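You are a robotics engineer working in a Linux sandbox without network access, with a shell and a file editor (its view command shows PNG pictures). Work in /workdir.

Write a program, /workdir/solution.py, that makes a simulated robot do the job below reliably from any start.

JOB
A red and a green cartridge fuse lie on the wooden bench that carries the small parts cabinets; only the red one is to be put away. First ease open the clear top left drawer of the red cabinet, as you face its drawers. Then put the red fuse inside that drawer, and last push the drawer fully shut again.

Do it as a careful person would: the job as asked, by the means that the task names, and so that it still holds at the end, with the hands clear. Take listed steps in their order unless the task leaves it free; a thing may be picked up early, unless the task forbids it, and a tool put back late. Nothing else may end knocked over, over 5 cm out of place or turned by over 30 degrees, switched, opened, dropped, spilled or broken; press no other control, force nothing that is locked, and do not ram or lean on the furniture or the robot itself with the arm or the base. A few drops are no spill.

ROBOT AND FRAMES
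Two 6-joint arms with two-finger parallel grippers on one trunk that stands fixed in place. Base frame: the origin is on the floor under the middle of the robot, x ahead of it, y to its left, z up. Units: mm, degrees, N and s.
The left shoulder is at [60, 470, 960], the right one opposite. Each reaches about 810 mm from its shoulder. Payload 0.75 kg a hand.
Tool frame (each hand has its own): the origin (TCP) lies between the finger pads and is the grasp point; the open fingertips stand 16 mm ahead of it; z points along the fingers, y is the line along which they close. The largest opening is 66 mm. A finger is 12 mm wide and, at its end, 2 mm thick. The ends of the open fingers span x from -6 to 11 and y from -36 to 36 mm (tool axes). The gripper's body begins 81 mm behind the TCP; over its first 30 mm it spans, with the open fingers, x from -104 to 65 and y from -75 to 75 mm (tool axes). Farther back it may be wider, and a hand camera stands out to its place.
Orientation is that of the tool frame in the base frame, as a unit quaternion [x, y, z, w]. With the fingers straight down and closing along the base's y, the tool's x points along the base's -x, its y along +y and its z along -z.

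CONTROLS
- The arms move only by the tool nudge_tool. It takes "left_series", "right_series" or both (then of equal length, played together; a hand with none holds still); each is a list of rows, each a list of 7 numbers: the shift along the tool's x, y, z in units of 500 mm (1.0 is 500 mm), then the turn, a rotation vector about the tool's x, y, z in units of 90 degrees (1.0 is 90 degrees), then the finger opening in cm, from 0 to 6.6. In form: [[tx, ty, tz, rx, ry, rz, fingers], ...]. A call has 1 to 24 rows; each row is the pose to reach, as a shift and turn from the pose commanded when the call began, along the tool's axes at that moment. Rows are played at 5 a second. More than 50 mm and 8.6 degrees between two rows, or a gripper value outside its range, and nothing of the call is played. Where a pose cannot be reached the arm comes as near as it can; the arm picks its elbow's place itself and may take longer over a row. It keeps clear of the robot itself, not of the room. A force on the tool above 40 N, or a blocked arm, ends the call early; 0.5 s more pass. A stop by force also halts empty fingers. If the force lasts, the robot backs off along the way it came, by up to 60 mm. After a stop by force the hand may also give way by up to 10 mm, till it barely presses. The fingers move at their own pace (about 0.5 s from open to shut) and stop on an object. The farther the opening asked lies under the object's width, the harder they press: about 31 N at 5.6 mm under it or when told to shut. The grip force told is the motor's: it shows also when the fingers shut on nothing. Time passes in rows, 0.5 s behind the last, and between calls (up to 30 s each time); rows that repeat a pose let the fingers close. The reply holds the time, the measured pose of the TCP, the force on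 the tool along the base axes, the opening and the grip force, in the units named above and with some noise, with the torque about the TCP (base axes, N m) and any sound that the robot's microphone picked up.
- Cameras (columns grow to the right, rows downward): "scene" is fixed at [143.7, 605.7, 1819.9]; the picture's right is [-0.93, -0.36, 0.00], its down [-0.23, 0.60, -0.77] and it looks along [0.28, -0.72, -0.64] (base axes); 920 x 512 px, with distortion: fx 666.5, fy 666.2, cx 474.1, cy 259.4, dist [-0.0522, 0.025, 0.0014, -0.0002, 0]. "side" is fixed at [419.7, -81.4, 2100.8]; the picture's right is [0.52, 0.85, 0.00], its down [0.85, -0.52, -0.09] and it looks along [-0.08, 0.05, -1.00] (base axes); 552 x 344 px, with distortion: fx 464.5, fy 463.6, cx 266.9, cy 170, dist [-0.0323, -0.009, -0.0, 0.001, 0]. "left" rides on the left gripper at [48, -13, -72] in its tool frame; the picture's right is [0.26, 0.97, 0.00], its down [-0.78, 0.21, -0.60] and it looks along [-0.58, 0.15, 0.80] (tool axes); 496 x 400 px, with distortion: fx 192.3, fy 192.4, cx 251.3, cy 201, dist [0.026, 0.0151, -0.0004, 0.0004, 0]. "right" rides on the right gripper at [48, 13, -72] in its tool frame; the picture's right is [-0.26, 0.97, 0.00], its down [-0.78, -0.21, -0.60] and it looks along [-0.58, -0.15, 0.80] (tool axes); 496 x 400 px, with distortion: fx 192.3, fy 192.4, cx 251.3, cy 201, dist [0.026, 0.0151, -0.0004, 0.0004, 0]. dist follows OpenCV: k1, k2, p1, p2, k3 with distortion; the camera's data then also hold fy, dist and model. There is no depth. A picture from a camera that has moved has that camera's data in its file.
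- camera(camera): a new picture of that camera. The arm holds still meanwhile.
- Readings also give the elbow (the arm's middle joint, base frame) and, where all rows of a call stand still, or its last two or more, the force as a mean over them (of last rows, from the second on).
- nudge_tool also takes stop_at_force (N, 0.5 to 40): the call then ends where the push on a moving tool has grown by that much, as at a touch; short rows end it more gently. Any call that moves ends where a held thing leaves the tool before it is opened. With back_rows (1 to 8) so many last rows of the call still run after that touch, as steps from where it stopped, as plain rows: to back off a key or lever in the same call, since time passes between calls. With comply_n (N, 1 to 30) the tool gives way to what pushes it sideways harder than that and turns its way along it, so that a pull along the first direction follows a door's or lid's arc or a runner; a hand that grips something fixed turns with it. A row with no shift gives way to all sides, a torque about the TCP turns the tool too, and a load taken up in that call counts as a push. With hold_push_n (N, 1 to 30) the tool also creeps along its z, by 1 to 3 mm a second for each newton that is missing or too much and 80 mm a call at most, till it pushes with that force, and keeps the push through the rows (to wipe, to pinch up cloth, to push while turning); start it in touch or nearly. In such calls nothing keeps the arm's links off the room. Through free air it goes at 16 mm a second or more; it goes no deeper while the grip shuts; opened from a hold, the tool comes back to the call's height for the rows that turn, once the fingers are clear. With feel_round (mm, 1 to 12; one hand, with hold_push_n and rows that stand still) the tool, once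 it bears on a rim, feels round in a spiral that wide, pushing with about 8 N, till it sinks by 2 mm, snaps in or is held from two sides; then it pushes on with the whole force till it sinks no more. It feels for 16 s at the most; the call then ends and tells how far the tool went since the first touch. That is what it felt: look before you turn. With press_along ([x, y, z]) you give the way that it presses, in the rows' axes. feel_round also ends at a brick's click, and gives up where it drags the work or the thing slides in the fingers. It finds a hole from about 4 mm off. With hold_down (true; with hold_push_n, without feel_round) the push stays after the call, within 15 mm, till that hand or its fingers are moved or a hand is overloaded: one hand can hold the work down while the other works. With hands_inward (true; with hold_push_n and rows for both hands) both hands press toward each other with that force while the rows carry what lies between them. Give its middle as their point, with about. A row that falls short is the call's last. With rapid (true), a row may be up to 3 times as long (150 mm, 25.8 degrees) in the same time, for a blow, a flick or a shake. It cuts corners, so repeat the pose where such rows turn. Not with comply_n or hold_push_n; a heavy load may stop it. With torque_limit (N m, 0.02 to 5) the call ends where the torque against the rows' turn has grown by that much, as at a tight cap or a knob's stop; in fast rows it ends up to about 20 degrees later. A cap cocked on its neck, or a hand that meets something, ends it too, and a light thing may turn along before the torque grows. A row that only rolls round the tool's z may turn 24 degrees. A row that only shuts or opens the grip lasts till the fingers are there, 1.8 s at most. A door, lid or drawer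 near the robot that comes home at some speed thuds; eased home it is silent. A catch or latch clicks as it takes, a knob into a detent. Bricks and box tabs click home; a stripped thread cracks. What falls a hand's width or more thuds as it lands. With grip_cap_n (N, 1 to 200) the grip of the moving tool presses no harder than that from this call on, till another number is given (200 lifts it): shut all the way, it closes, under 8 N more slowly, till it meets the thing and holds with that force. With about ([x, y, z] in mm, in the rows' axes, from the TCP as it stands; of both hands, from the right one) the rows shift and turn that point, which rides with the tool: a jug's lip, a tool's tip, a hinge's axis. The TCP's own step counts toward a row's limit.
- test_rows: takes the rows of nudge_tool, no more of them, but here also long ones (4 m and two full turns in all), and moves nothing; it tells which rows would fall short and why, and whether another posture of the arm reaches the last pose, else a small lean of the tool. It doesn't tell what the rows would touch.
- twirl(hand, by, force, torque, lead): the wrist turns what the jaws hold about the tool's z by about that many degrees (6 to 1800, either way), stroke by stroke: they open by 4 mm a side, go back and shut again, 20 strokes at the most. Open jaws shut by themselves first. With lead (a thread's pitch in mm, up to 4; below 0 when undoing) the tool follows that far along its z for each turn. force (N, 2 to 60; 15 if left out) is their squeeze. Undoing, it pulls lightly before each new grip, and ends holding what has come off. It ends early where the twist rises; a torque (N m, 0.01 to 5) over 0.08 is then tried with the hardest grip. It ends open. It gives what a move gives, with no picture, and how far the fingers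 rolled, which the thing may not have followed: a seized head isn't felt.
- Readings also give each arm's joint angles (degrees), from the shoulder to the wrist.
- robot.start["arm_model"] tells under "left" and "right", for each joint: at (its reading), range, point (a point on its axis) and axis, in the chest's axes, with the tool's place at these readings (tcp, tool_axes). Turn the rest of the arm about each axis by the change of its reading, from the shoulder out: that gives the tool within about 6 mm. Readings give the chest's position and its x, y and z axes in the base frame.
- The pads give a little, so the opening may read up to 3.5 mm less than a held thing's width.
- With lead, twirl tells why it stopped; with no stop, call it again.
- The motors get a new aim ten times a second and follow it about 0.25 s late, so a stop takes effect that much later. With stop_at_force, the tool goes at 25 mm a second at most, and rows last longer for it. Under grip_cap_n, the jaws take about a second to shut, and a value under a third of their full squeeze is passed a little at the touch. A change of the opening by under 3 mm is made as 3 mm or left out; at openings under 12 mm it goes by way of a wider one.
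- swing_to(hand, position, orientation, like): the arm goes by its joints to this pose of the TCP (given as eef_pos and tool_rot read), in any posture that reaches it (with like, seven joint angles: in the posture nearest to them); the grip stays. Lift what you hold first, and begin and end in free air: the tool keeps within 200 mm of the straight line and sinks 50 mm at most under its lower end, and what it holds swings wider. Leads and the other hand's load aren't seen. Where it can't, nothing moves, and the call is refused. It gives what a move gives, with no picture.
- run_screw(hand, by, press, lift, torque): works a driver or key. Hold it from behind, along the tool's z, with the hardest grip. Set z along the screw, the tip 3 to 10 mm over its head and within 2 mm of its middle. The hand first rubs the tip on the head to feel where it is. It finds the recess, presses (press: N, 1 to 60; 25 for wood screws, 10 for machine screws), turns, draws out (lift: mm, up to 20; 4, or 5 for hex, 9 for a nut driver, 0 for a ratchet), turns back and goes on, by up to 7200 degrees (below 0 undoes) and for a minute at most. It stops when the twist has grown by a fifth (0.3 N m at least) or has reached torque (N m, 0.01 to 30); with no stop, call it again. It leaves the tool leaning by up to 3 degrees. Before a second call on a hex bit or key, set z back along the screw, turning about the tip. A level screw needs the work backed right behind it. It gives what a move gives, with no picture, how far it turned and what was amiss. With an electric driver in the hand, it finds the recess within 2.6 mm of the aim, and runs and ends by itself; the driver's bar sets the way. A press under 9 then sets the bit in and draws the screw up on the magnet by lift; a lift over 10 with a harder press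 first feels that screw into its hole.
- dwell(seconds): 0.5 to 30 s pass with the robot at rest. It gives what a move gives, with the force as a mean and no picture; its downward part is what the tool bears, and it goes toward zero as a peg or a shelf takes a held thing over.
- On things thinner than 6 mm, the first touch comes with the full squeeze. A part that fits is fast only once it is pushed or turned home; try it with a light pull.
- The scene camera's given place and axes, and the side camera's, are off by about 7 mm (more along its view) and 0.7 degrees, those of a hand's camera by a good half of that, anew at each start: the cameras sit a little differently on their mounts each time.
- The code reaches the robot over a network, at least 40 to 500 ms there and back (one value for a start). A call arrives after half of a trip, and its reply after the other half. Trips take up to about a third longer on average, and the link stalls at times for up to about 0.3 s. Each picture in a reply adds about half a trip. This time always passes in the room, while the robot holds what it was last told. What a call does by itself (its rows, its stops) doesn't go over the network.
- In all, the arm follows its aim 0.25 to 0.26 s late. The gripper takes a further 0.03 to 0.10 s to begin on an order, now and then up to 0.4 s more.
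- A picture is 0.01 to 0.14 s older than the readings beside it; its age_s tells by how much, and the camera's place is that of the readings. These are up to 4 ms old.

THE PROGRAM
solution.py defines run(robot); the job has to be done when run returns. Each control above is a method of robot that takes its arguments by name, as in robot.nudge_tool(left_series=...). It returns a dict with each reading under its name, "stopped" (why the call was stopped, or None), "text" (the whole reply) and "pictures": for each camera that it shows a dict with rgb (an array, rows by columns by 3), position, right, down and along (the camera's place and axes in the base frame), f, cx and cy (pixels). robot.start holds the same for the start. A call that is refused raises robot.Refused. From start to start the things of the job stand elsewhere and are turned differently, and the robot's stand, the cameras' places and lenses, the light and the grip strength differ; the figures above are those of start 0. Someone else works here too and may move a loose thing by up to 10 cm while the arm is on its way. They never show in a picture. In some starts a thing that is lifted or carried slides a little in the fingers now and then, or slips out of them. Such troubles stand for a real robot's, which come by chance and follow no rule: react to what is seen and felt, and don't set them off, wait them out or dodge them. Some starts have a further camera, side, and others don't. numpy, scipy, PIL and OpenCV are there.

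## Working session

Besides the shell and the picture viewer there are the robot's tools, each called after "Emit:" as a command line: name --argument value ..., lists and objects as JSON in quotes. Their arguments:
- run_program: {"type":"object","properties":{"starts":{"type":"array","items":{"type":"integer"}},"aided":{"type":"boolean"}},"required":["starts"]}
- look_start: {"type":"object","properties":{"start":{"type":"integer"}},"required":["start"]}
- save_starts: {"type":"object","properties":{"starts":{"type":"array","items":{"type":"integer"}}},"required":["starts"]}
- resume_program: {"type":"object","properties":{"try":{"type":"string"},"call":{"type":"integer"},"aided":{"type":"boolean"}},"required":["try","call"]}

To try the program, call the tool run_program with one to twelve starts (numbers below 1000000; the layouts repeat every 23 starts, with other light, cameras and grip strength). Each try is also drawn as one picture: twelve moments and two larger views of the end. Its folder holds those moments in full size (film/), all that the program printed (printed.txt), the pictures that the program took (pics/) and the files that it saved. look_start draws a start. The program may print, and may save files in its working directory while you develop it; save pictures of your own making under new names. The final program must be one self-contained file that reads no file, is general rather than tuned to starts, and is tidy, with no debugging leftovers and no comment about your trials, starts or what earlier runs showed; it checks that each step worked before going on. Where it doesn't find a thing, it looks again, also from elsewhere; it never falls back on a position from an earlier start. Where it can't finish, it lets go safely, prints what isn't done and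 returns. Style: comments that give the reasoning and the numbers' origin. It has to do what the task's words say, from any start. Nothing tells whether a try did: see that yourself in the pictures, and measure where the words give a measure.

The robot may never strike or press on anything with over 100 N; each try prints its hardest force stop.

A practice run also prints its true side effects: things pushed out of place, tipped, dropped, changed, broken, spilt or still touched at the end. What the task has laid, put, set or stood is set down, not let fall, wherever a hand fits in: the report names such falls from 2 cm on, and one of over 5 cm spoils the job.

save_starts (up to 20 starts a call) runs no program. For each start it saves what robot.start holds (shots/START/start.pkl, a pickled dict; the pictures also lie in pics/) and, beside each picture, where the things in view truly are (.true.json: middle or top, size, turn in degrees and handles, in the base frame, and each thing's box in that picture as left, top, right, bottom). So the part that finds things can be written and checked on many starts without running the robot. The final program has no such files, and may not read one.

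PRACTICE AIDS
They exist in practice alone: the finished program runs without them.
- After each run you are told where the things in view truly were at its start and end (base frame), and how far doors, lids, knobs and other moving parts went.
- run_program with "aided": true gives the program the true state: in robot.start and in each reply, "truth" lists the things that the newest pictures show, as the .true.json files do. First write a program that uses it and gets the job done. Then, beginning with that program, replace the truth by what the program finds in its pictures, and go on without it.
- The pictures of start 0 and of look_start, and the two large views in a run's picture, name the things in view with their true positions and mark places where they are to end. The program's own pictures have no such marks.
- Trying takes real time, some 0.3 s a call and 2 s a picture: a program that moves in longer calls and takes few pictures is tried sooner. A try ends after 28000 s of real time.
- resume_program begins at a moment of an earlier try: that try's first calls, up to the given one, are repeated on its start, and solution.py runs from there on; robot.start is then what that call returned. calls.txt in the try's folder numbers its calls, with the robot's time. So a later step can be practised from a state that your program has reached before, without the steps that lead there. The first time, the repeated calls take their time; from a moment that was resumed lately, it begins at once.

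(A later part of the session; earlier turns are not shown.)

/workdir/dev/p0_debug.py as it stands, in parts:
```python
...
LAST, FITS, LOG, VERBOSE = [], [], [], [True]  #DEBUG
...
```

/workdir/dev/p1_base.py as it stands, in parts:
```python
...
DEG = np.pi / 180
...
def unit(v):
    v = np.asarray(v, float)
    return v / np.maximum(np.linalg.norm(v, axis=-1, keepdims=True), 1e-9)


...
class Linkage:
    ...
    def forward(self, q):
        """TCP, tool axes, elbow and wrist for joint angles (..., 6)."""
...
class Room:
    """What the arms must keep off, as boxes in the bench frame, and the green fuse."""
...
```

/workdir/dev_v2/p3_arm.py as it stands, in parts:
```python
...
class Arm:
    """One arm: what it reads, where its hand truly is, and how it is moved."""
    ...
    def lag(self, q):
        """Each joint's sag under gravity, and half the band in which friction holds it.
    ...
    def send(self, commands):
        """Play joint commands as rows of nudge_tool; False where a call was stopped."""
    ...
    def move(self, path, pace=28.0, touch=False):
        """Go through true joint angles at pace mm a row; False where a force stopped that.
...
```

Emit:
run_program --starts '[9,0,2,5,6,7,17,21]'

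```text
start 9: the program ran to its end; ended at 210 s after 90 calls; force stops 0; side effects: none; picture: runs/017_start9/film.png
truly, at the start (base frame, mm): top left connector cabinet drawer middle [613.0, -5.0, 1108.0], slid to 0.0 (shut 0.0, open 125.0); cartridge fuse middle [415.0, -6.0, 870.0], turned -22.0 degrees; top left terminal cabinet drawer middle [613.0, 445.0, 1108.0], slid to 0.0 (shut 0.0, open 125.0); second left terminal cabinet drawer middle [613.0, 445.0, 1035.0], slid to 0.0 (shut 0.0, open 125.0); top second terminal cabinet drawer middle [613.0, 348.0, 1108.0], slid to 0.0 (shut 0.0, open 125.0); wire nut middle [595.0, 366.0, 1030.0], turned 5.0 degrees; wire nut middle [601.0, -313.0, 1103.0], turned 2.0 degrees; second second terminal cabinet drawer middle [613.0, 348.0, 1035.0], slid to 0.0 (shut 0.0, open 125.0); wire nut middle [597.0, -313.0, 1030.0], turned -4.0 degrees; top right connector cabinet drawer middle [613.0, -296.0, 1108.0], slid to 0.0 (shut 0.0, open 125.0); wire nut middle [612.0, 331.0, 1030.0], turned -2.0 degrees; third left terminal cabinet drawer middle [613.0, 445.0, 962.0], slid to 0.0 (shut 0.0, open 125.0); second right connector cabinet drawer middle [613.0, -296.0, 1035.0], slid to 0.0 (shut 0.0, open 125.0); top third terminal cabinet drawer middle [613.0, 251.0, 1108.0], slid to 0.0 (shut 0.0, open 125.0); wire nut middle [601.0, 331.0, 957.0], turned 1.0 degrees; third second terminal cabinet drawer middle [613.0, 348.0, 962.0], slid to 0.0 (shut 0.0, open 125.0)
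truly, at the end (base frame, mm): top left connector cabinet drawer middle [613.0, -5.0, 1108.0], slid to -0.0 (shut 0.0, open 125.0); cartridge fuse middle [605.0, -14.0, 1101.0], turned 168.0 degrees; top left terminal cabinet drawer middle [613.0, 445.0, 1108.0], slid to 0.0 (shut 0.0, open 125.0); second left terminal cabinet drawer middle [613.0, 445.0, 1035.0], slid to 0.0 (shut 0.0, open 125.0); top second terminal cabinet drawer middle [613.0, 348.0, 1108.0], slid to 0.0 (shut 0.0, open 125.0); second second terminal cabinet drawer middle [613.0, 348.0, 1035.0], slid to 0.0 (shut 0.0, open 125.0); top right connector cabinet drawer middle [613.0, -296.0, 1108.0], slid to 0.0 (shut 0.0, open 125.0); third left terminal cabinet drawer middle [613.0, 445.0, 962.0], slid to 0.0 (shut 0.0, open 125.0); second right connector cabinet drawer middle [613.0, -296.0, 1035.0], slid to 0.0 (shut 0.0, open 125.0); top third terminal cabinet drawer middle [613.0, 251.0, 1108.0], slid to 0.0 (shut 0.0, open 125.0); third second terminal cabinet drawer middle [613.0, 348.0, 962.0], slid to 0.0 (shut 0.0, open 125.0); second third terminal cabinet drawer middle [613.0, 251.0, 1035.0], slid to 0.0 (shut 0.0, open 125.0); third right connector cabinet drawer middle [613.0, -296.0, 962.0], slid to 0.0 (shut 0.0, open 125.0); bottom left terminal cabinet drawer middle [613.0, 445.0, 889.0], slid to 0.0 (shut 0.0, open 125.0); top third connector cabinet drawer middle [613.0, -199.0, 1108.0], slid to 0.0 (shut 0.0, open 125.0); third third terminal cabinet drawer middle [613.0, 251.0, 962.0], slid to 0.0 (shut 0.0, open 125.0)
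truly, parts that move: top left connector cabinet drawer slides from 0 (shut) to 125 (open) mm: 0 at the start, 0 to 124.4 on the way, -0 at the end; top left terminal cabinet drawer slides from 0 (shut) to 125 (open) mm: 0 at the start, 0 to 0 on the way, 0 at the end; second left terminal cabinet drawer slides from 0 (shut) to 125 (open) mm: 0 at the start, 0 to 0 on the way, 0 at the end; top second terminal cabinet drawer slides from 0 (shut) to 125 (open) mm: 0 at the start, 0 to 0 on the way, 0 at the end; second second terminal cabinet drawer slides from 0 (shut) to 125 (open) mm: 0 at the start, 0 to 0 on the way, 0 at the end; top right connector cabinet drawer slides from 0 (shut) to 125 (open) mm: 0 at the start, 0 to 0 on the way, 0 at the end; third left terminal cabinet drawer slides from 0 (shut) to 125 (open) mm: 0 at the start, 0 to 0 on the way, 0 at the end; second right connector cabinet drawer slides from 0 (shut) to 125 (open) mm: 0 at the start, 0 to 0 on the way, 0 at the end

start 0: the program ran to its end; ended at 219 s after 96 calls; force stops 0; side effects: none; picture: runs/017_start0/film.png
truly, at the start (base frame, mm): top left connector cabinet drawer middle [613.0, -55.0, 1108.0], slid to 0.0 (shut 0.0, open 125.0); cartridge fuse middle [420.0, -23.0, 870.0], turned -157.0 degrees; top left terminal cabinet drawer middle [613.0, 395.0, 1108.0], slid to 0.0 (shut 0.0, open 125.0); wire nut middle [601.0, -363.0, 1103.0], turned 2.0 degrees; wire nut middle [603.0, -328.0, 1103.0], turned 3.0 degrees; top right connector cabinet drawer middle [613.0, -346.0, 1108.0], slid to 0.0 (shut 0.0, open 125.0); wire nut middle [597.0, -363.0, 1030.0], turned -4.0 degrees; second left terminal cabinet drawer middle [613.0, 395.0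, 1035.0], slid to 0.0 (shut 0.0, open 125.0); second right connector cabinet drawer middle [613.0, -346.0, 1035.0], slid to 0.0 (shut 0.0, open 125.0); top second terminal cabinet drawer middle [613.0, 298.0, 1108.0], slid to 0.0 (shut 0.0, open 125.0); wire nut middle [610.0, -329.0, 1030.0], turned -5.0 degrees; third left terminal cabinet drawer middle [613.0, 395.0, 962.0], slid to 0.0 (shut 0.0, open 125.0); second second terminal cabinet drawer middle [613.0, 298.0, 1035.0], slid to 0.0 (shut 0.0, open 125.0); top third connector cabinet drawer middle [613.0, -249.0, 1108.0], slid to 0.0 (shut 0.0, open 125.0); third right connector cabinet drawer middle [613.0, -346.0, 962.0], slid to 0.0 (shut 0.0, open 125.0); second third connector cabinet drawer middle [613.0, -249.0, 1035.0], slid to 0.0 (shut 0.0, open 125.0)
truly, at the end (base frame, mm): top left connector cabinet drawer middle [613.0, -55.0, 1108.0], slid to -0.0 (shut 0.0, open 125.0); cartridge fuse middle [613.0, -49.0, 1101.0], turned 3.0 degrees; top left terminal cabinet drawer middle [613.0, 395.0, 1108.0], slid to 0.0 (shut 0.0, open 125.0); top right connector cabinet drawer middle [613.0, -346.0, 1108.0], slid to 0.0 (shut 0.0, open 125.0); second left terminal cabinet drawer middle [613.0, 395.0, 1035.0], slid to 0.0 (shut 0.0, open 125.0); second right connector cabinet drawer middle [613.0, -346.0, 1035.0], slid to 0.0 (shut 0.0, open 125.0); top second terminal cabinet drawer middle [613.0, 298.0, 1108.0], slid to 0.0 (shut 0.0, open 125.0); third left terminal cabinet drawer middle [613.0, 395.0, 962.0], slid to 0.0 (shut 0.0, open 125.0); second second terminal cabinet drawer middle [613.0, 298.0, 1035.0], slid to 0.0 (shut 0.0, open 125.0); top third connector cabinet drawer middle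 [613.0, -249.0, 1108.0], slid to 0.0 (shut 0.0, open 125.0); third right connector cabinet drawer middle [613.0, -346.0, 962.0], slid to 0.0 (shut 0.0, open 125.0); second third connector cabinet drawer middle [613.0, -249.0, 1035.0], slid to 0.0 (shut 0.0, open 125.0); third second terminal cabinet drawer middle [613.0, 298.0, 962.0], slid to 0.0 (shut 0.0, open 125.0); top third terminal cabinet drawer middle [613.0, 201.0, 1108.0], slid to 0.0 (shut 0.0, open 125.0); bottom left terminal cabinet drawer middle [613.0, 395.0, 889.0], slid to 0.0 (shut 0.0, open 125.0); second third terminal cabinet drawer middle [613.0, 201.0, 1035.0], slid to 0.0 (shut 0.0, open 125.0)
truly, parts that move: top left connector cabinet drawer slides from 0 (shut) to 125 (open) mm: 0 at the start, 0 to 121.4 on the way, -0 at the end; top left terminal cabinet drawer slides from 0 (shut) to 125 (open) mm: 0 at the start, 0 to 0 on the way, 0 at the end; top right connector cabinet drawer slides from 0 (shut) to 125 (open) mm: 0 at the start, 0 to 0 on the way, 0 at the end; second left terminal cabinet drawer slides from 0 (shut) to 125 (open) mm: 0 at the start, 0 to 0 on the way, 0 at the end; second right connector cabinet drawer slides from 0 (shut) to 125 (open) mm: 0 at the start, 0 to 0 on the way, 0 at the end; top second terminal cabinet drawer slides from 0 (shut) to 125 (open) mm: 0 at the start, 0 to 0 on the way, 0 at the end; third left terminal cabinet drawer slides from 0 (shut) to 125 (open) mm: 0 at the start, 0 to 0 on the way, 0 at the end; second second terminal cabinet drawer slides from 0 (shut) to 125 (open) mm: 0 at the start, 0 to 0 on the way, 0 at the end
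  LOST at [-134.   27. -197.]
  STOPPED stopped in row 7 (right hand): the held thing left the tool; the commanded pose is now the measured one [-134.   27. -197.]

start 2: the program ran to its end; ended at 262 s after 101 calls; force stops 0; side effects: none; picture: runs/017_start2/film.png
truly, at the start (base frame, mm): top left connector cabinet drawer middle [613.0, -55.0, 1108.0], slid to 0.0 (shut 0.0, open 125.0); cartridge fuse middle [448.0, -62.0, 870.0], turned -166.0 degrees; top left terminal cabinet drawer middle [613.0, 395.0, 1108.0], slid to 0.0 (shut 0.0, open 125.0); wire nut middle [601.0, -363.0, 1103.0], turned 2.0 degrees; wire nut middle [603.0, -328.0, 1103.0], turned 3.0 degrees; top right connector cabinet drawer middle [613.0, -346.0, 1108.0], slid to 0.0 (shut 0.0, open 125.0); second left terminal cabinet drawer middle [613.0, 395.0, 1035.0], slid to 0.0 (shut 0.0, open 125.0); wire nut middle [597.0, -363.0, 1030.0], turned -4.0 degrees; wire nut middle [595.0, 316.0, 1030.0], turned 5.0 degrees; top second terminal cabinet drawer middle [613.0, 298.0, 1108.0], slid to 0.0 (shut 0.0, open 125.0); second right connector cabinet drawer middle [613.0, -346.0, 1035.0], slid to 0.0 (shut 0.0, open 125.0); wire nut middle [610.0, -329.0, 1030.0], turned -5.0 degrees; second second terminal cabinet drawer middle [613.0, 298.0, 1035.0], slid to 0.0 (shut 0.0, open 125.0); third left terminal cabinet drawer middle [613.0, 395.0, 962.0], slid to 0.0 (shut 0.0, open 125.0); top third connector cabinet drawer middle [613.0, -249.0, 1108.0], slid to 0.0 (shut 0.0, open 125.0); third right connector cabinet drawer middle [613.0, -346.0, 962.0], slid to 0.0 (shut 0.0, open 125.0)
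truly, at the end (base frame, mm): top left connector cabinet drawer middle [613.0, -55.0, 1108.0], slid to -0.0 (shut 0.0, open 125.0); cartridge fuse middle [609.0, -49.0, 1101.0], turned -2.0 degrees; top left terminal cabinet drawer middle [613.0, 395.0, 1108.0], slid to 0.0 (shut 0.0, open 125.0); top right connector cabinet drawer middle [613.0, -346.0, 1108.0], slid to 0.0 (shut 0.0, open 125.0); second left terminal cabinet drawer middle [613.0, 395.0, 1035.0], slid to 0.0 (shut 0.0, open 125.0); wire nut middle [595.0, 316.0, 1030.0], turned 5.0 degrees; top second terminal cabinet drawer middle [613.0, 298.0, 1108.0], slid to 0.0 (shut 0.0, open 125.0); second right connector cabinet drawer middle [613.0, -346.0, 1035.0], slid to 0.0 (shut 0.0, open 125.0); second second terminal cabinet drawer middle [613.0, 298.0, 1035.0], slid to 0.0 (shut 0.0, open 125.0); third left terminal cabinet drawer middle [613.0, 395.0, 962.0], slid to 0.0 (shut 0.0, open 125.0); top third connector cabinet drawer middle [613.0, -249.0, 1108.0], slid to 0.0 (shut 0.0, open 125.0); third right connector cabinet drawer middle [613.0, -346.0, 962.0], slid to 0.0 (shut 0.0, open 125.0); second third connector cabinet drawer middle [613.0, -249.0, 1035.0], slid to 0.0 (shut 0.0, open 125.0); third second terminal cabinet drawer middle [613.0, 298.0, 962.0], slid to 0.0 (shut 0.0, open 125.0); top third terminal cabinet drawer middle [613.0, 201.0, 1108.0], slid to 0.0 (shut 0.0, open 125.0); bottom left terminal cabinet drawer middle [613.0, 395.0, 889.0], slid to 0.0 (shut 0.0, open 125.0)
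truly, parts that move: top left connector cabinet drawer slides from 0 (shut) to 125 (open) mm: 0 at the start, 0 to 121.6 on the way, -0 at the end; top left terminal cabinet drawer slides from 0 (shut) to 125 (open) mm: 0 at the start, 0 to 0 on the way, 0 at the end; top right connector cabinet drawer slides from 0 (shut) to 125 (open) mm: 0 at the start, 0 to 0 on the way, 0 at the end; second left terminal cabinet drawer slides from 0 (shut) to 125 (open) mm: 0 at the start, 0 to 0 on the way, 0 at the end; top second terminal cabinet drawer slides from 0 (shut) to 125 (open) mm: 0 at the start, 0 to 0 on the way, 0 at the end; second right connector cabinet drawer slides from 0 (shut) to 125 (open) mm: 0 at the start, 0 to 0 on the way, 0 at the end; second second terminal cabinet drawer slides from 0 (shut) to 125 (open) mm: 0 at the start, 0 to 0 on the way, 0 at the end; third left terminal cabinet drawer slides from 0 (shut) to 125 (open) mm: 0 at the start, 0 to 0 on the way, 0 at the end
  LOST at [-111.  -13. -199.]
  STOPPED stopped in row 8 (right hand): the held thing left the tool; the commanded pose is now the measured one [-111.  -13. -199.]

start 5: the program ran to its end; ended at 346 s after 146 calls; force stops 0; side effects: none; picture: runs/017_start5/film.png
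truly, at the start (base frame, mm): top left connector cabinet drawer middle [613.0, -255.0, 1108.0], slid to 0.0 (shut 0.0, open 125.0); cartridge fuse middle [462.0, 77.0, 870.0], turned 77.0 degrees; top left connector cabinet drawer inside top [614.0, -255.0, 1091.0], turned -90.0 degrees; wire nut middle [603.0, -528.0, 1103.0], turned 3.0 degrees; top third connector cabinet drawer middle [613.0, -449.0, 1108.0], slid to 0.0 (shut 0.0, open 125.0); wire nut middle [601.0, -563.0, 1103.0], turned 2.0 degrees; top right connector cabinet drawer middle [613.0, -546.0, 1108.0], slid to 0.0 (shut 0.0, open 125.0); wire nut middle [600.0, -432.0, 1030.0], turned 2.0 degrees; wire nut middle [605.0, -465.0, 1030.0], turned 6.0 degrees; wire nut middle [597.0, -563.0, 1030.0], turned -4.0 degrees; second third connector cabinet drawer middle [613.0, -449.0, 1035.0], slid to 0.0 (shut 0.0, open 125.0); top second connector cabinet drawer middle [613.0, -352.0, 1108.0], slid to 0.0 (shut 0.0, open 125.0); wire nut middle [610.0, -529.0, 1030.0], turned -5.0 degrees; wire nut middle [597.0, -369.0, 1030.0], turned -4.0 degrees; second right connector cabinet drawer middle [613.0, -546.0, 1035.0], slid to 0.0 (shut 0.0, open 125.0); second second connector cabinet drawer middle [613.0, -352.0, 1035.0], slid to 0.0 (shut 0.0, open 125.0)
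truly, at the end (base frame, mm): top left connector cabinet drawer middle [613.0, -255.0, 1108.0], slid to -0.0 (shut 0.0, open 125.0); cartridge fuse middle [602.0, -249.0, 1101.0], turned 5.0 degrees; wire nut middle [603.0, -528.0, 1103.0], turned 3.0 degrees; top third connector cabinet drawer middle [613.0, -449.0, 1108.0], slid to 0.0 (shut 0.0, open 125.0); wire nut middle [601.0, -563.0, 1103.0], turned 2.0 degrees; top right connector cabinet drawer middle [613.0, -546.0, 1108.0], slid to 0.0 (shut 0.0, open 125.0); wire nut middle [600.0, -432.0, 1030.0], turned 2.0 degrees; wire nut middle [605.0, -465.0, 1030.0], turned 6.0 degrees; wire nut middle [597.0, -563.0, 1030.0], turned -4.0 degrees; second third connector cabinet drawer middle [613.0, -449.0, 1035.0], slid to 0.0 (shut 0.0, open 125.0); top second connector cabinet drawer middle [613.0, -352.0, 1108.0], slid to 0.0 (shut 0.0, open 125.0); wire nut middle [610.0, -529.0, 1030.0], turned -5.0 degrees; second right connector cabinet drawer middle [613.0, -546.0, 1035.0], slid to 0.0 (shut 0.0, open 125.0); second second connector cabinet drawer middle [613.0, -352.0, 1035.0], slid to 0.0 (shut 0.0, open 125.0); wire nut middle [607.0, -466.0, 957.0], turned -5.0 degrees; third third connector cabinet drawer middle [613.0, -449.0, 962.0], slid to 0.0 (shut 0.0, open 125.0)
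truly, parts that move: top left connector cabinet drawer slides from 0 (shut) to 125 (open) mm: 0 at the start, 0 to 121.1 on the way, -0 at the end; top third connector cabinet drawer slides from 0 (shut) to 125 (open) mm: 0 at the start, 0 to 0 on the way, 0 at the end; top right connector cabinet drawer slides from 0 (shut) to 125 (open) mm: 0 at the start, 0 to 0 on the way, 0 at the end; second third connector cabinet drawer slides from 0 (shut) to 125 (open) mm: 0 at the start, 0 to 0 on the way, 0 at the end; top second connector cabinet drawer slides from 0 (shut) to 125 (open) mm: 0 at the start, 0 to 0 on the way, 0 at the end; second right connector cabinet drawer slides from 0 (shut) to 125 (open) mm: 0 at the start, 0 to 0 on the way, 0 at the end; second second connector cabinet drawer slides from 0 (shut) to 125 (open) mm: 0 at the start, 0 to 0 on the way, 0 at the end; top right terminal cabinet drawer slides from 0 (shut) to 125 (open) mm: 0 at the start, 0 to 0 on the way, 0 at the end
  LOST at [ -88.  318. -197.]
  STOPPED stopped in row 7 (right hand): the held thing left the tool; the commanded pose is now the measured one [ -88.  318. -197.]
  LOST at [ -74.  303. -200.]
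  STOPPED stopped in row 7 (right hand): the held thing left the tool; the commanded pose is now the measured one [ -74.  303. -200.]
  LOST at [ -84.  288. -195.]
  STOPPED stopped in row 8 (right hand): the held thing left the tool; the commanded pose is now the measured one [ -84.  288. -195.]

start 6: the program ran to its end; ended at 193 s after 90 calls; force stops 0; side effects: none; picture: runs/017_start6/film.png
truly, at the start (base frame, mm): top left connector cabinet drawer middle [613.0, -55.0, 1108.0], slid to 0.0 (shut 0.0, open 125.0); cartridge fuse middle [486.0, -82.0, 870.0], turned 158.0 degrees; wire nut middle [601.0, -363.0, 1103.0], turned 2.0 degrees; top left terminal cabinet drawer middle [613.0, 395.0, 1108.0], slid to 0.0 (shut 0.0, open 125.0); top right connector cabinet drawer middle [613.0, -346.0, 1108.0], slid to 0.0 (shut 0.0, open 125.0); wire nut middle [597.0, -363.0, 1030.0], turned -4.0 degrees; second left terminal cabinet drawer middle [613.0, 395.0, 1035.0], slid to 0.0 (shut 0.0, open 125.0); wire nut middle [595.0, 316.0, 1030.0], turned 5.0 degrees; second right connector cabinet drawer middle [613.0, -346.0, 1035.0], slid to 0.0 (shut 0.0, open 125.0); top second terminal cabinet drawer middle [613.0, 298.0, 1108.0], slid to 0.0 (shut 0.0, open 125.0); third left terminal cabinet drawer middle [613.0, 395.0, 962.0], slid to 0.0 (shut 0.0, open 125.0); second second terminal cabinet drawer middle [613.0, 298.0, 1035.0], slid to 0.0 (shut 0.0, open 125.0); top third connector cabinet drawer middle [613.0, -249.0, 1108.0], slid to 0.0 (shut 0.0, open 125.0); third right connector cabinet drawer middle [613.0, -346.0, 962.0], slid to 0.0 (shut 0.0, open 125.0); second third connector cabinet drawer middle [613.0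, -249.0, 1035.0], slid to 0.0 (shut 0.0, open 125.0); wire nut middle [600.0, -232.0, 1030.0], turned 2.0 degrees
truly, at the end (base frame, mm): top left connector cabinet drawer middle [613.0, -55.0, 1108.0], slid to -0.0 (shut 0.0, open 125.0); cartridge fuse middle [606.0, -48.0, 1101.0], turned -174.0 degrees; top left terminal cabinet drawer middle [613.0, 395.0, 1108.0], slid to 0.0 (shut 0.0, open 125.0); top right connector cabinet drawer middle [613.0, -346.0, 1108.0], slid to 0.0 (shut 0.0, open 125.0); second left terminal cabinet drawer middle [613.0, 395.0, 1035.0], slid to 0.0 (shut 0.0, open 125.0); wire nut middle [595.0, 316.0, 1030.0], turned 5.0 degrees; second right connector cabinet drawer middle [613.0, -346.0, 1035.0], slid to 0.0 (shut 0.0, open 125.0); top second terminal cabinet drawer middle [613.0, 298.0, 1108.0], slid to 0.0 (shut 0.0, open 125.0); third left terminal cabinet drawer middle [613.0, 395.0, 962.0], slid to 0.0 (shut 0.0, open 125.0); second second terminal cabinet drawer middle [613.0, 298.0, 1035.0], slid to 0.0 (shut 0.0, open 125.0); top third connector cabinet drawer middle [613.0, -249.0, 1108.0], slid to 0.0 (shut 0.0, open 125.0); third right connector cabinet drawer middle [613.0, -346.0, 962.0], slid to 0.0 (shut 0.0, open 125.0); second third connector cabinet drawer middle [613.0, -249.0, 1035.0], slid to 0.0 (shut 0.0, open 125.0); third second terminal cabinet drawer middle [613.0, 298.0, 962.0], slid to 0.0 (shut 0.0, open 125.0); top third terminal cabinet drawer middle [613.0, 201.0, 1108.0], slid to 0.0 (shut 0.0, open 125.0); bottom left terminal cabinet drawer middle [613.0, 395.0, 889.0], slid to 0.0 (shut 0.0, open 125.0)
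truly, parts that move: top left connector cabinet drawer slides from 0 (shut) to 125 (open) mm: 0 at the start, 0 to 121 on the way, -0 at the end; top left terminal cabinet drawer slides from 0 (shut) to 125 (open) mm: 0 at the start, 0 to 0 on the way, 0 at the end; top right connector cabinet drawer slides from 0 (shut) to 125 (open) mm: 0 at the start, 0 to 0 on the way, 0 at the end; second left terminal cabinet drawer slides from 0 (shut) to 125 (open) mm: 0 at the start, 0 to 0 on the way, 0 at the end; second right connector cabinet drawer slides from 0 (shut) to 125 (open) mm: 0 at the start, 0 to 0 on the way, 0 at the end; top second terminal cabinet drawer slides from 0 (shut) to 125 (open) mm: 0 at the start, 0 to 0 on the way, 0 at the end; third left terminal cabinet drawer slides from 0 (shut) to 125 (open) mm: 0 at the start, 0 to 0 on the way, 0 at the end; second second terminal cabinet drawer slides from 0 (shut) to 125 (open) mm: 0 at the start, 0 to 0 on the way, 0 at the end

start 7: the program ran to its end; ended at 193 s after 95 calls; force stops 5, the hardest at 40 N; side effects: none; picture: runs/017_start7/film.png
truly, at the start (base frame, mm): top left connector cabinet drawer middle [613.0, -5.0, 1108.0], slid to 0.0 (shut 0.0, open 125.0); cartridge fuse middle [394.0, 128.0, 870.0], turned 64.0 degrees; top left terminal cabinet drawer middle [613.0, 445.0, 1108.0], slid to 0.0 (shut 0.0, open 125.0); second left terminal cabinet drawer middle [613.0, 445.0, 1035.0], slid to 0.0 (shut 0.0, open 125.0); wire nut middle [595.0, 366.0, 1030.0], turned 5.0 degrees; top second terminal cabinet drawer middle [613.0, 348.0, 1108.0], slid to 0.0 (shut 0.0, open 125.0); second second terminal cabinet drawer middle [613.0, 348.0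, 1035.0], slid to 0.0 (shut 0.0, open 125.0); top right connector cabinet drawer middle [613.0, -296.0, 1108.0], slid to 0.0 (shut 0.0, open 125.0); third left terminal cabinet drawer middle [613.0, 445.0, 962.0], slid to 0.0 (shut 0.0, open 125.0); second right connector cabinet drawer middle [613.0, -296.0, 1035.0], slid to 0.0 (shut 0.0, open 125.0); top third terminal cabinet drawer middle [613.0, 251.0, 1108.0], slid to 0.0 (shut 0.0, open 125.0); third second terminal cabinet drawer middle [613.0, 348.0, 962.0], slid to 0.0 (shut 0.0, open 125.0); second third terminal cabinet drawer middle [613.0, 251.0, 1035.0], slid to 0.0 (shut 0.0, open 125.0); cartridge fuse middle [499.0, 270.0, 870.0], turned -180.0 degrees; third right connector cabinet drawer middle [613.0, -296.0, 962.0], slid to 0.0 (shut 0.0, open 125.0); bottom left terminal cabinet drawer middle [613.0, 445.0, 889.0], slid to 0.0 (shut 0.0, open 125.0)
truly, at the end (base frame, mm): top left connector cabinet drawer middle [488.0, -5.0, 1108.0], slid to 124.8 (shut 0.0, open 125.0); cartridge fuse middle [486.0, -13.0, 1101.0], turned 162.0 degrees; top left connector cabinet drawer inside top [490.0, -5.0, 1091.0], turned -90.0 degrees; top left terminal cabinet drawer middle [613.0, 445.0, 1108.0], slid to 0.0 (shut 0.0, open 125.0); second left terminal cabinet drawer middle [613.0, 445.0, 1035.0], slid to 0.0 (shut 0.0, open 125.0); top second terminal cabinet drawer middle [613.0, 348.0, 1108.0], slid to 0.0 (shut 0.0, open 125.0); second second terminal cabinet drawer middle [613.0, 348.0, 1035.0], slid to 0.0 (shut 0.0, open 125.0); top right connector cabinet drawer middle [613.0, -296.0, 1108.0], slid to 0.0 (shut 0.0, open 125.0); third left terminal cabinet drawer middle [613.0, 445.0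, 962.0], slid to 0.0 (shut 0.0, open 125.0); second right connector cabinet drawer middle [613.0, -296.0, 1035.0], slid to 0.0 (shut 0.0, open 125.0); top third terminal cabinet drawer middle [613.0, 251.0, 1108.0], slid to 0.0 (shut 0.0, open 125.0); third second terminal cabinet drawer middle [613.0, 348.0, 962.0], slid to 0.0 (shut 0.0, open 125.0); second third terminal cabinet drawer middle [613.0, 251.0, 1035.0], slid to 0.0 (shut 0.0, open 125.0); cartridge fuse middle [499.0, 270.0, 870.0], turned -180.0 degrees; third right connector cabinet drawer middle [613.0, -296.0, 962.0], slid to 0.0 (shut 0.0, open 125.0); bottom left terminal cabinet drawer middle [613.0, 445.0, 889.0], slid to 0.0 (shut 0.0, open 125.0)
truly, parts that move: top left connector cabinet drawer slides from 0 (shut) to 125 (open) mm: 0 at the start, 0 to 124.8 on the way, 124.8 at the end; top left terminal cabinet drawer slides from 0 (shut) to 125 (open) mm: 0 at the start, 0 to 0 on the way, 0 at the end; second left terminal cabinet drawer slides from 0 (shut) to 125 (open) mm: 0 at the start, 0 to 0 on the way, 0 at the end; top second terminal cabinet drawer slides from 0 (shut) to 125 (open) mm: 0 at the start, 0 to 0 on the way, 0 at the end; second second terminal cabinet drawer slides from 0 (shut) to 125 (open) mm: 0 at the start, 0 to 0 on the way, 0 at the end; top right connector cabinet drawer slides from 0 (shut) to 125 (open) mm: 0 at the start, 0 to 0 on the way, 0 at the end; third left terminal cabinet drawer slides from 0 (shut) to 125 (open) mm: 0 at the start, 0 to 0 on the way, 0 at the end; second right connector cabinet drawer slides from 0 (shut) to 125 (open) mm: 0 at the start, 0 to 0 on the way, 0 at the end
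  STOPPED stopped in row 4 (left hand): the force on the tool passed its limit at 40 N (the readings are from after the stop); the commanded pose is now the measured one [-56.  -9.   3.]
  STOPPED stopped in row 3 (left hand): the force on the tool passed its limit at 40 N (the readings are from after the stop); the commanded pose is now the measured one [-55.  -9.   8.]
  STOPPED stopped in row 4 (left hand): the force on the tool passed its limit at 40 N (the readings are from after the stop); the commanded pose is now the measured one [-54.  -9.  11.]
  STOPPED stopped in row 4 (left hand): the force on the tool passed its limit at 40 N (the readings are from after the stop); the commanded pose is now the measured one [-56.  -8.  17.]
  STOPPED stopped in row 4 (left hand): the force on the tool passed its limit at 40 N (the readings are from after the stop); the commanded pose is now the measured one [-61.  -6.  29.]
Stopped: the hand is caught in the drawer. Not done: put the red fuse into it, shut it.

start 17: the program ran to its end; ended at 249 s after 120 calls; force stops 1, the hardest at 40 N; side effects: none; picture: runs/017_start17/film.png
truly, at the start (base frame, mm): top left connector cabinet drawer middle [663.0, -55.0, 1108.0], slid to 0.0 (shut 0.0, open 125.0); cartridge fuse middle [464.0, -110.0, 870.0], turned -15.0 degrees; wire nut middle [651.0, -363.0, 1103.0], turned 2.0 degrees; top left terminal cabinet drawer middle [663.0, 395.0, 1108.0], slid to 0.0 (shut 0.0, open 125.0); wire nut middle [653.0, -328.0, 1103.0], turned 3.0 degrees; wire nut middle [647.0, -363.0, 1030.0], turned -4.0 degrees; top right connector cabinet drawer middle [663.0, -346.0, 1108.0], slid to 0.0 (shut 0.0, open 125.0); second left terminal cabinet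 drawer middle [663.0, 395.0, 1035.0], slid to 0.0 (shut 0.0, open 125.0); wire nut middle [645.0, 316.0, 1030.0], turned 5.0 degrees; second right connector cabinet drawer middle [663.0, -346.0, 1035.0], slid to 0.0 (shut 0.0, open 125.0); top second terminal cabinet drawer middle [663.0, 298.0, 1108.0], slid to 0.0 (shut 0.0, open 125.0); wire nut middle [660.0, -329.0, 1030.0], turned -5.0 degrees; third left terminal cabinet drawer middle [663.0, 395.0, 962.0], slid to 0.0 (shut 0.0, open 125.0); second second terminal cabinet drawer middle [663.0, 298.0, 1035.0], slid to 0.0 (shut 0.0, open 125.0); top third connector cabinet drawer middle [663.0, -249.0, 1108.0], slid to 0.0 (shut 0.0, open 125.0); third right connector cabinet drawer middle [663.0, -346.0, 962.0], slid to 0.0 (shut 0.0, open 125.0)
truly, at the end (base frame, mm): top left connector cabinet drawer middle [663.0, -55.0, 1108.0], slid to -0.0 (shut 0.0, open 125.0); cartridge fuse middle [660.0, -51.0, 1101.0], turned -3.0 degrees; top left terminal cabinet drawer middle [663.0, 395.0, 1108.0], slid to 0.0 (shut 0.0, open 125.0); top right connector cabinet drawer middle [663.0, -346.0, 1108.0], slid to 0.0 (shut 0.0, open 125.0); second left terminal cabinet drawer middle [663.0, 395.0, 1035.0], slid to 0.0 (shut 0.0, open 125.0); wire nut middle [645.0, 316.0, 1030.0], turned 5.0 degrees; second right connector cabinet drawer middle [663.0, -346.0, 1035.0], slid to 0.0 (shut 0.0, open 125.0); top second terminal cabinet drawer middle [663.0, 298.0, 1108.0], slid to 0.0 (shut 0.0, open 125.0); third left terminal cabinet drawer middle [663.0, 395.0, 962.0], slid to 0.0 (shut 0.0, open 125.0); second second terminal cabinet drawer middle [663.0, 298.0, 1035.0], slid to 0.0 (shut 0.0, open 125.0);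 top third connector cabinet drawer middle [663.0, -249.0, 1108.0], slid to 0.0 (shut 0.0, open 125.0); third right connector cabinet drawer middle [663.0, -346.0, 962.0], slid to 0.0 (shut 0.0, open 125.0); second third connector cabinet drawer middle [663.0, -249.0, 1035.0], slid to 0.0 (shut 0.0, open 125.0); wire nut middle [662.0, 316.0, 957.0], turned 4.0 degrees; third second terminal cabinet drawer middle [663.0, 298.0, 962.0], slid to 0.0 (shut 0.0, open 125.0)
truly, parts that move: top left connector cabinet drawer slides from 0 (shut) to 125 (open) mm: 0 at the start, 0 to 121.1 on the way, -0 at the end; top left terminal cabinet drawer slides from 0 (shut) to 125 (open) mm: 0 at the start, 0 to 0 on the way, 0 at the end; top right connector cabinet drawer slides from 0 (shut) to 125 (open) mm: 0 at the start, 0 to 0 on the way, 0 at the end; second left terminal cabinet drawer slides from 0 (shut) to 125 (open) mm: 0 at the start, 0 to 0 on the way, 0 at the end; second right connector cabinet drawer slides from 0 (shut) to 125 (open) mm: 0 at the start, 0 to 0 on the way, 0 at the end; top second terminal cabinet drawer slides from 0 (shut) to 125 (open) mm: 0 at the start, 0 to 0 on the way, 0 at the end; third left terminal cabinet drawer slides from 0 (shut) to 125 (open) mm: 0 at the start, 0 to 0 on the way, 0 at the end; second second terminal cabinet drawer slides from 0 (shut) to 125 (open) mm: 0 at the start, 0 to 0 on the way, 0 at the end
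  LOST at [-139.  -49. -200.]
  STOPPED stopped in row 6 (right hand): the held thing left the tool; the commanded pose is now the measured one [-139.  -49. -200.]
  LOST at [-137.  -40. -200.]
  STOPPED stopped in row 7 (right hand): the held thing left the tool; the commanded pose is now the measured one [-137.  -40. -200.]
  STOPPED stopped in row 3 (right hand): the force on the tool passed its limit at 40 N (the readings are from after the stop); the commanded pose is now the measured one [-18.   3.  -4.]

start 21: the program ran to its end; ended at 237 s after 93 calls; force stops 0; side effects: none; picture: runs/017_start21/film.png
truly, at the start (base frame, mm): top left connector cabinet drawer middle [613.0, -55.0, 1108.0], slid to 0.0 (shut 0.0, open 125.0); cartridge fuse middle [404.0, -160.0, 870.0], turned -130.0 degrees; wire nut middle [601.0, -363.0, 1103.0], turned 2.0 degrees; top left terminal cabinet drawer middle [613.0, 395.0, 1108.0], slid to 0.0 (shut 0.0, open 125.0); top right connector cabinet drawer middle [613.0, -346.0, 1108.0], slid to 0.0 (shut 0.0, open 125.0); wire nut middle [597.0, -363.0, 1030.0], turned -4.0 degrees; second left terminal cabinet drawer middle [613.0, 395.0, 1035.0], slid to 0.0 (shut 0.0, open 125.0); second right connector cabinet drawer middle [613.0, -346.0, 1035.0], slid to 0.0 (shut 0.0, open 125.0); top second terminal cabinet drawer middle [613.0, 298.0, 1108.0], slid to 0.0 (shut 0.0, open 125.0); third left terminal cabinet drawer middle [613.0, 395.0, 962.0], slid to 0.0 (shut 0.0, open 125.0); second second terminal cabinet drawer middle [613.0, 298.0, 1035.0], slid to 0.0 (shut 0.0, open 125.0); top third connector cabinet drawer middle [613.0, -249.0, 1108.0], slid to 0.0 (shut 0.0, open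 125.0); third right connector cabinet drawer middle [613.0, -346.0, 962.0], slid to 0.0 (shut 0.0, open 125.0); second third connector cabinet drawer middle [613.0, -249.0, 1035.0], slid to 0.0 (shut 0.0, open 125.0); third second terminal cabinet drawer middle [613.0, 298.0, 962.0], slid to 0.0 (shut 0.0, open 125.0); top third terminal cabinet drawer middle [613.0, 201.0, 1108.0], slid to 0.0 (shut 0.0, open 125.0)
truly, at the end (base frame, mm): top left connector cabinet drawer middle [613.0, -55.0, 1108.0], slid to -0.0 (shut 0.0, open 125.0); cartridge fuse middle [598.0, -50.0, 1101.0], turned -166.0 degrees; top left terminal cabinet drawer middle [613.0, 395.0, 1108.0], slid to 0.0 (shut 0.0, open 125.0); top right connector cabinet drawer middle [613.0, -346.0, 1108.0], slid to 0.0 (shut 0.0, open 125.0); second left terminal cabinet drawer middle [613.0, 395.0, 1035.0], slid to 0.0 (shut 0.0, open 125.0); second right connector cabinet drawer middle [613.0, -346.0, 1035.0], slid to 0.0 (shut 0.0, open 125.0); top second terminal cabinet drawer middle [613.0, 298.0, 1108.0], slid to 0.0 (shut 0.0, open 125.0); third left terminal cabinet drawer middle [613.0, 395.0, 962.0], slid to 0.0 (shut 0.0, open 125.0); second second terminal cabinet drawer middle [613.0, 298.0, 1035.0], slid to 0.0 (shut 0.0, open 125.0); top third connector cabinet drawer middle [613.0, -249.0, 1108.0], slid to 0.0 (shut 0.0, open 125.0); third right connector cabinet drawer middle [613.0, -346.0, 962.0], slid to 0.0 (shut 0.0, open 125.0); second third connector cabinet drawer middle [613.0, -249.0, 1035.0], slid to 0.0 (shut 0.0, open 125.0); third second terminal cabinet drawer middle [613.0, 298.0, 962.0], slid to 0.0 (shut 0.0, open 125.0); top third terminal cabinet drawer middle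 [613.0, 201.0, 1108.0], slid to 0.0 (shut 0.0, open 125.0); bottom left terminal cabinet drawer middle [613.0, 395.0, 889.0], slid to 0.0 (shut 0.0, open 125.0); third third connector cabinet drawer middle [613.0, -249.0, 962.0], slid to 0.0 (shut 0.0, open 125.0)
truly, parts that move: top left connector cabinet drawer slides from 0 (shut) to 125 (open) mm: 0 at the start, 0 to 122.1 on the way, -0 at the end; top left terminal cabinet drawer slides from 0 (shut) to 125 (open) mm: 0 at the start, 0 to 0 on the way, 0 at the end; top right connector cabinet drawer slides from 0 (shut) to 125 (open) mm: 0 at the start, 0 to 0 on the way, 0 at the end; second left terminal cabinet drawer slides from 0 (shut) to 125 (open) mm: 0 at the start, 0 to 0 on the way, 0 at the end; second right connector cabinet drawer slides from 0 (shut) to 125 (open) mm: 0 at the start, 0 to 0 on the way, 0 at the end; top second terminal cabinet drawer slides from 0 (shut) to 125 (open) mm: 0 at the start, 0 to 0 on the way, 0 at the end; third left terminal cabinet drawer slides from 0 (shut) to 125 (open) mm: 0 at the start, 0 to 0 on the way, 0 at the end; second second terminal cabinet drawer slides from 0 (shut) to 125 (open) mm: 0 at the start, 0 to 0 on the way, 0 at the end
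```

```bash
cd /workdir/runs; sed 's/array//g; s/ green .*//; s/  */ /g' 017_start7/debug.txt | cut -c1-200 | tail -28; echo; grep -E "TEST|STOPPED.*force" 017_start*/debug.txt | sed 's/  */ /g' | cut -c1-60 | grep TEST; sed 's/array//g; s/ green .*//; s/  */ /g' 017_start17/debug.txt | cut -c1-200 | grep -B8 -A4 "force on the tool"; sed 's/array//g; s/ green .*//; s/  */ /g' 015_start237/debug.txt | cut -c1-200 | grep -B6 -A3 "force on the tool"
```

```text
 fuse (([-109.7, 208.1, -255.7]), 8, 1.0)
 grasp [-106.5 208.5 -251.8] [ 8.4 37.7 0.5] 11
 move T [-107.7 208.8 -249.1] err [-0.4 0.6 -0.4] trim [ 0.3 -0. -0.1] [1. 1. 0.] F [-5.1 6. -2.7] bend 101
 move T [-106.8 208.1 -250. ] err [-0.4 -0.2 1.5] trim [ 0.3 -0. -0.1] [1. 1. 0.] F [-0.7 1.6 -2.1] bend 101
 move T [-106. 207.6 -250.2] err [ 0.5 -0.9 3.5] trim [ 0.3 -0. -0.1] [0. 1. 1.] F [-1.1 1.2 0.3] bend 101
 gripped 16.6 [ 0.6 -1. 1.7]
 look 14 left None at [-125. 206. -198.] jump [0. 0. 0.] [0. 0. 0.] off [-0.1 0.4 -0.6 -0. 0.4 -5.3]
 hold 16.6 (([-6.6, 0.4, 3.5]), ([47.4, 0.5, 31.7])) [(0.95, 0.74, True)]
 drawer plan left [-53.8 -5. 0.1] [-6.5 52.5 -3.7] cost 263 gap 0.2 strain 1.5 fall 14.8
 route 1 gaps 46 15 15 bend 15 dq [-10.5 22.1 -74.4 1.9 16.1 34.3] minx -125
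 move [-66.1 -3.6 82.5] err [-0.8 3.1 4.4] trim [ 0.2 0.2 -0.5] [ 1. 1. -1.] F [-11.5 23.6 -15.6] bend 26
 look 15 left 33 at [-66.2 -0.7 86.1] jump [0.7 2.2 4. ] [ 0.3 -0.5 0.2] off [-0.1 0.2 -0.7 0.4 0.6 -5. ]
 hold 16.6 (([-6.1, 0.1, 3.2]), ([43.9, 0.3, 36.3])) [(0.72, 0.84, True)]
 drawer plan left [-53.3 -6. -0.6] [-8.3 52.6 -1.8] cost 252 gap 0.2 strain 1.3 fall 14.7
 move [-66.5 -4.1 80. ] err [-1.3 2.2 2.6] trim [ 0.2 0.2 -0.5] [ 1. -1. 1.] F [ 6. -10.3 7.2] bend 27
 move T [-59.7 -6.3 25.9] err [-0.5 0.8 0.5] trim [ 0.6 -0.5 -1.4] [ 1. 1. -1.] F [-11.1 19.1 -13.2] bend 23
 look 16 left 54 at [-59.9 -6.2 25.5] jump [ 0.4 -0.7 -0.3] [-0. 0.3 0.1] off [-0. 0.2 -0.6 0.2 0.7 -5. ]
 hold 16.6 (([-6.3, 0.4, 3.4]), ([45.1, 0.6, 34.8])) [(0.92, 0.84, True)]
 move T [-50.2 -6.4 10.8] err [ 0.7 0.6 -1.6] trim [ 0.6 -0.5 -1.4] [ 1. 1. -1.] F [ -7.5 13.6 -10.1] bend 22
 move T [-55.4 -5.8 4.8] err [-1.3 -1.1 -0.5] trim [ 0.6 -0.5 -1.4] [ 1. 1. -1.] F [-11.5 17.8 -13.4] bend 18
 move T [-53.5 -6.8 -1.2] err [ 0.2 -1.4 -3.6] trim [ 0.6 -0.5 -1.4] [0. 1. 0.] F [ 3.4 -8.1 1.7] bend 18
 down [-0.1 -0.8 -0.6]
 STOPPED stopped in row 4 (left hand): the force on the tool passed its limit a [-55.9 -9.3 3.2] [-14.2 23.8 -12.6] [-59.7 -37.5 18.7 39.9 71.9 133.2]
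 STOPPED stopped in row 3 (left hand): the force on the tool passed its limit a [-55.3 -9. 7.7] [-2.5 3.7 -1.2] [-59.8 -38.2 19.8 40.9 70.9 131.9]
 STOPPED stopped in row 4 (left hand): the force on the tool passed its limit a [-53.8 -8.5 10.5] [-7.4 11.9 -7.4] [-59.9 -39.2 21.9 42.4 69.2 129.9]
 STOPPED stopped in row 4 (left hand): the force on the tool passed its limit a [-55.9 -7.9 16.9] [-8.6 17.5 -9.1] [-60. -40.4 23.1 42.6 68.4 130. ]
 STOPPED stopped in row 4 (left hand): the force on the tool passed its limit a [-61.5 -6.2 28.6] [-15.5 28.2 -14.5] [-60.1 -42.7 25.2 42.1 67.3 130.2]
 route 1 gaps -10 -10 170 bend 14 dq [ 60.2 -55.5 54.6 -41.9 41.2 -130.1] minx -241

017_start0/debug.txt:TEST drop at [-150.8 107.9 -54.4]
017_start17/debug.txt:TEST drop at [-137.1 -151.1 -97.7]
017_start2/debug.txt:TEST drop at [-135.4 161.4 -34.4]
017_start21/debug.txt:TEST drop at [ -86.8 -123.2 -31.8]
017_start5/debug.txt:TEST drop at [-78.2 192.8 30.2]
017_start6/debug.txt:TEST drop at [-150.3 86.6 -13.8]
017_start7/debug.txt:TEST drop at [-114.5 215.6 -109.4]
017_start9/debug.txt:TEST drop at [-148.1 -108.8 3.6]
 move T [-39.7 1.9 -4.2] err [-0.7 1.9 -4.3] trim [ 0.8 1.2 -2.9] [-1. 1. -1.] F [-0.2 2.7 -1.7] bend 56
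 look 22 right 84 at [-37.8 1.7 -5.7] jump [ 2.7 -0.6 0.3] [ 0.1 0.2 -0.2] off [-0.9 0.1 -0.5 4.4 2.4 -2. ]
 move T [-23. 1.7 -2.9] err [-0.5 1.6 -2.9] trim [ 0.8 1.2 -2.9] [-1. 1. -1.] F [-3.5 -4.2 -3.2] bend 52
 move T [-21.2 1.8 -3.5] err [ 0.1 2.2 -3.7] trim [ 0.8 1.2 -2.9] [-1. 1. -1.] F [ 1.3 1.6 -1.6] bend 52
 move T [-19. 1. -4.4] err [ 1.2 1. -4.7] trim [ 0.8 1.2 -2.9] [-1. 1. -1.] F [ 3.4 4. -1.2] bend 52
 move T [-18.1 -0. -4.5] err [ 0.9 0.5 -4.6] trim [ 0.8 1.2 -2.9] [-1. 1. -1.] F [-3.2 -4.3 -3.7] bend 52
 move T [-17.6 0.9 -5.4] err [ 0.1 1. -5.6] trim [ 0.8 1.2 -2.9] [-1. 1. -1.] F [ -7.6 -11.1 -6. ] bend 52
 move T [-17.5 1.3 -4.2] err [-0.9 1.6 -4.6] trim [ 0.8 1.2 -2.9] [-1. 1. -1.] F [-14.5 -14.1 -5.7] bend 51
 STOPPED stopped in row 3 (right hand): the force on the tool passed its limit [-17.7 2.6 -4.5] [2.8 9.1 2. ] [ 55.7 -41.8 50.3 -99.5 53.4 -167.2]
 look 23 right 94 at [-18. 2.5 -6.6] jump [ 0.7 -0.4 -0.1] [-0.1 -0.1 -0.1] off [-1. 0.2 -0.5 4.3 2.4 -2. ]
 gap -1.0446927734354858 True
 move T [-69.3 -0.1 1.2] err [-0.3 -0.1 1.2] trim [0. 0. 0.] [ 1. -1. 1.] F [3.1 4.8 0.4] bend 62
 route 1 gaps 36 33 213 bend 12 dq [-60.3 -48.7 17.3 101.7 51. 163.1] minx -286
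 drawer plan left [-61.3 -5.8 -0.2] [-7.6 48.5 -5.5] cost 294 gap -0.3 strain 2.4 fall 15.5
 move T [-63.2 -8.7 25.1] err [-1.8 0.4 -0.8] trim [-0.8 0.8 -0.5] [ 1. 1. -1.] F [-2.3 4.7 -4.8] bend 25
 look 11 left 68 at [-62.2 -7.2 24.8] jump [ 0.6 -0.1 -0.6] [-0.2 0.2 0. ] off [-0.2 0.1 -0.4 0.2 0.6 -4.4]
 hold 16.5 (([-4.7, 0.5, 4.3]), ([41.6, 0.8, 38.9])) [(0.79, 0.88, True)]
 move T [-56.9 -7.7 12.7] err [-1.6 0.1 -0.1] trim [-0.8 0.8 -0.5] [ 1. 1. -1.] F [-11.1 17.9 -12.9] bend 21
 move T [-62.9 -5.7 3.2] err [-0.8 -1.2 -2.6] trim [-0.8 0.8 -0.5] [ 1. 1. -1.] F [ -5.5 11.7 -14.8] bend 17
 STOPPED stopped in row 6 (left hand): the force on the tool passed its limit a [-62.7 -5.8 3.6] [-11.6 20.1 -14.9] [-58.8 -38.1 17.4 34.2 74.3 132.2]
 down [-1.8 0.1 4.7]
 STOPPED stopped in row 6 (left hand): the force on the tool passed its limit a [-60.5 -7.1 18.5] [-15.6 27.8 -14.5] [-59.5 -39.3 19. 38.3 71.6 129.4]
 move T [-66.9 -9. 74.9] err [ 0.7 -0.3 -3. ] trim [0. 0. 0.] [ 0. -1. 0.] F [ 12. -24.7 12.9] bend 26
 look 12 left 62 at [-67.1 -9.6 70.8] jump [-0.2 0.2 0.4] [-0.1 0.2 -0. ] off [-0.2 0.1 -0.5 -0. 0.7 -4.3]
 in drawer (([-58.7, -7.7, -23.3]), 166) [(0.97, 0.54, True)]
```

```bash
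cd /workdir/dev; cat > x1.py <<'EOF'

def run(robot):
    np.set_printoptions(precision=1, suppress=True, linewidth=200)
    VERBOSE[0] = 0
    arm = Arm(robot, "left", Room())
    arm.opening = 23
    out = []
    def raw(goal, way, n=5):
        rows = []
        for q in np.linspace(arm.aim, goal, n + 1)[1:]:
            sag, half = arm.lag(q)
            rows.append(q - sag + way * half)
        arm.aim = goal
        ok = arm.send(np.array(rows + rows[-1:] * 4))
        wrist = arm.link.forward(arm.reading)[3]
        return ok, arm.force @ unit(wrist), np.linalg.norm(arm.force)
    arm.move(np.array([-75, -70, 60, 40, 72, 100]) * DEG)
    for bend in (26, 22, 18, 15):
        q0 = np.array([-75, -30 - bend / 2, bend, 40, 72, 130]) * DEG
        line = []
        for s, e in ((1, 1), (-1, -1), (1, -1), (-1, 1), (1, 1), (-1, -1), (1, -1), (-1, 1)):
            way = np.array([0, s, e, 0, 0, 0])
            arm.move(q0 - way * np.array([0, 2.0, 1.5, 0, 0, 0]) * DEG, 8)
            ok, fr, f = raw(q0, way)
            line.append("%+d%+d:%s%4.0f/%2.0f" % (s, e, " " if ok else "S", fr, f))
        out.append("bend %d  " % bend + "  ".join(line))
    for bend in (18,):
        for e in (1, -1):
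            q0 = np.array([-75, -30 - bend / 2, bend, 40, 72, 130]) * DEG
            line = []
            for s in (1, -1, 1, -1):
                way = np.array([0, s, e, 0, 0, 0])
                ok, fr, f = raw(q0 + np.array([0, 2.0 * s, 0, 0, 0, 0]) * DEG, way, 8)
                line.append("%+d%+d:%s%4.0f/%2.0f b%.1f" % (s, e, " " if ok else "S", fr, f, arm.reading[2] / DEG))
            out.append("elbow held %d  " % bend + "  ".join(line))
    print("\n".join(out)); print(arm.link.upper, arm.link.fore, arm.link.hand)
EOF
cat p1_base.py p0_debug.py p2_vision.py p3_arm.py x1.py | sed 's/print("  STOPPED".*/print("S", self.reading[1:3] \/ DEG, end=" ")/' > ../solution.py
```

```text
(no output)
```

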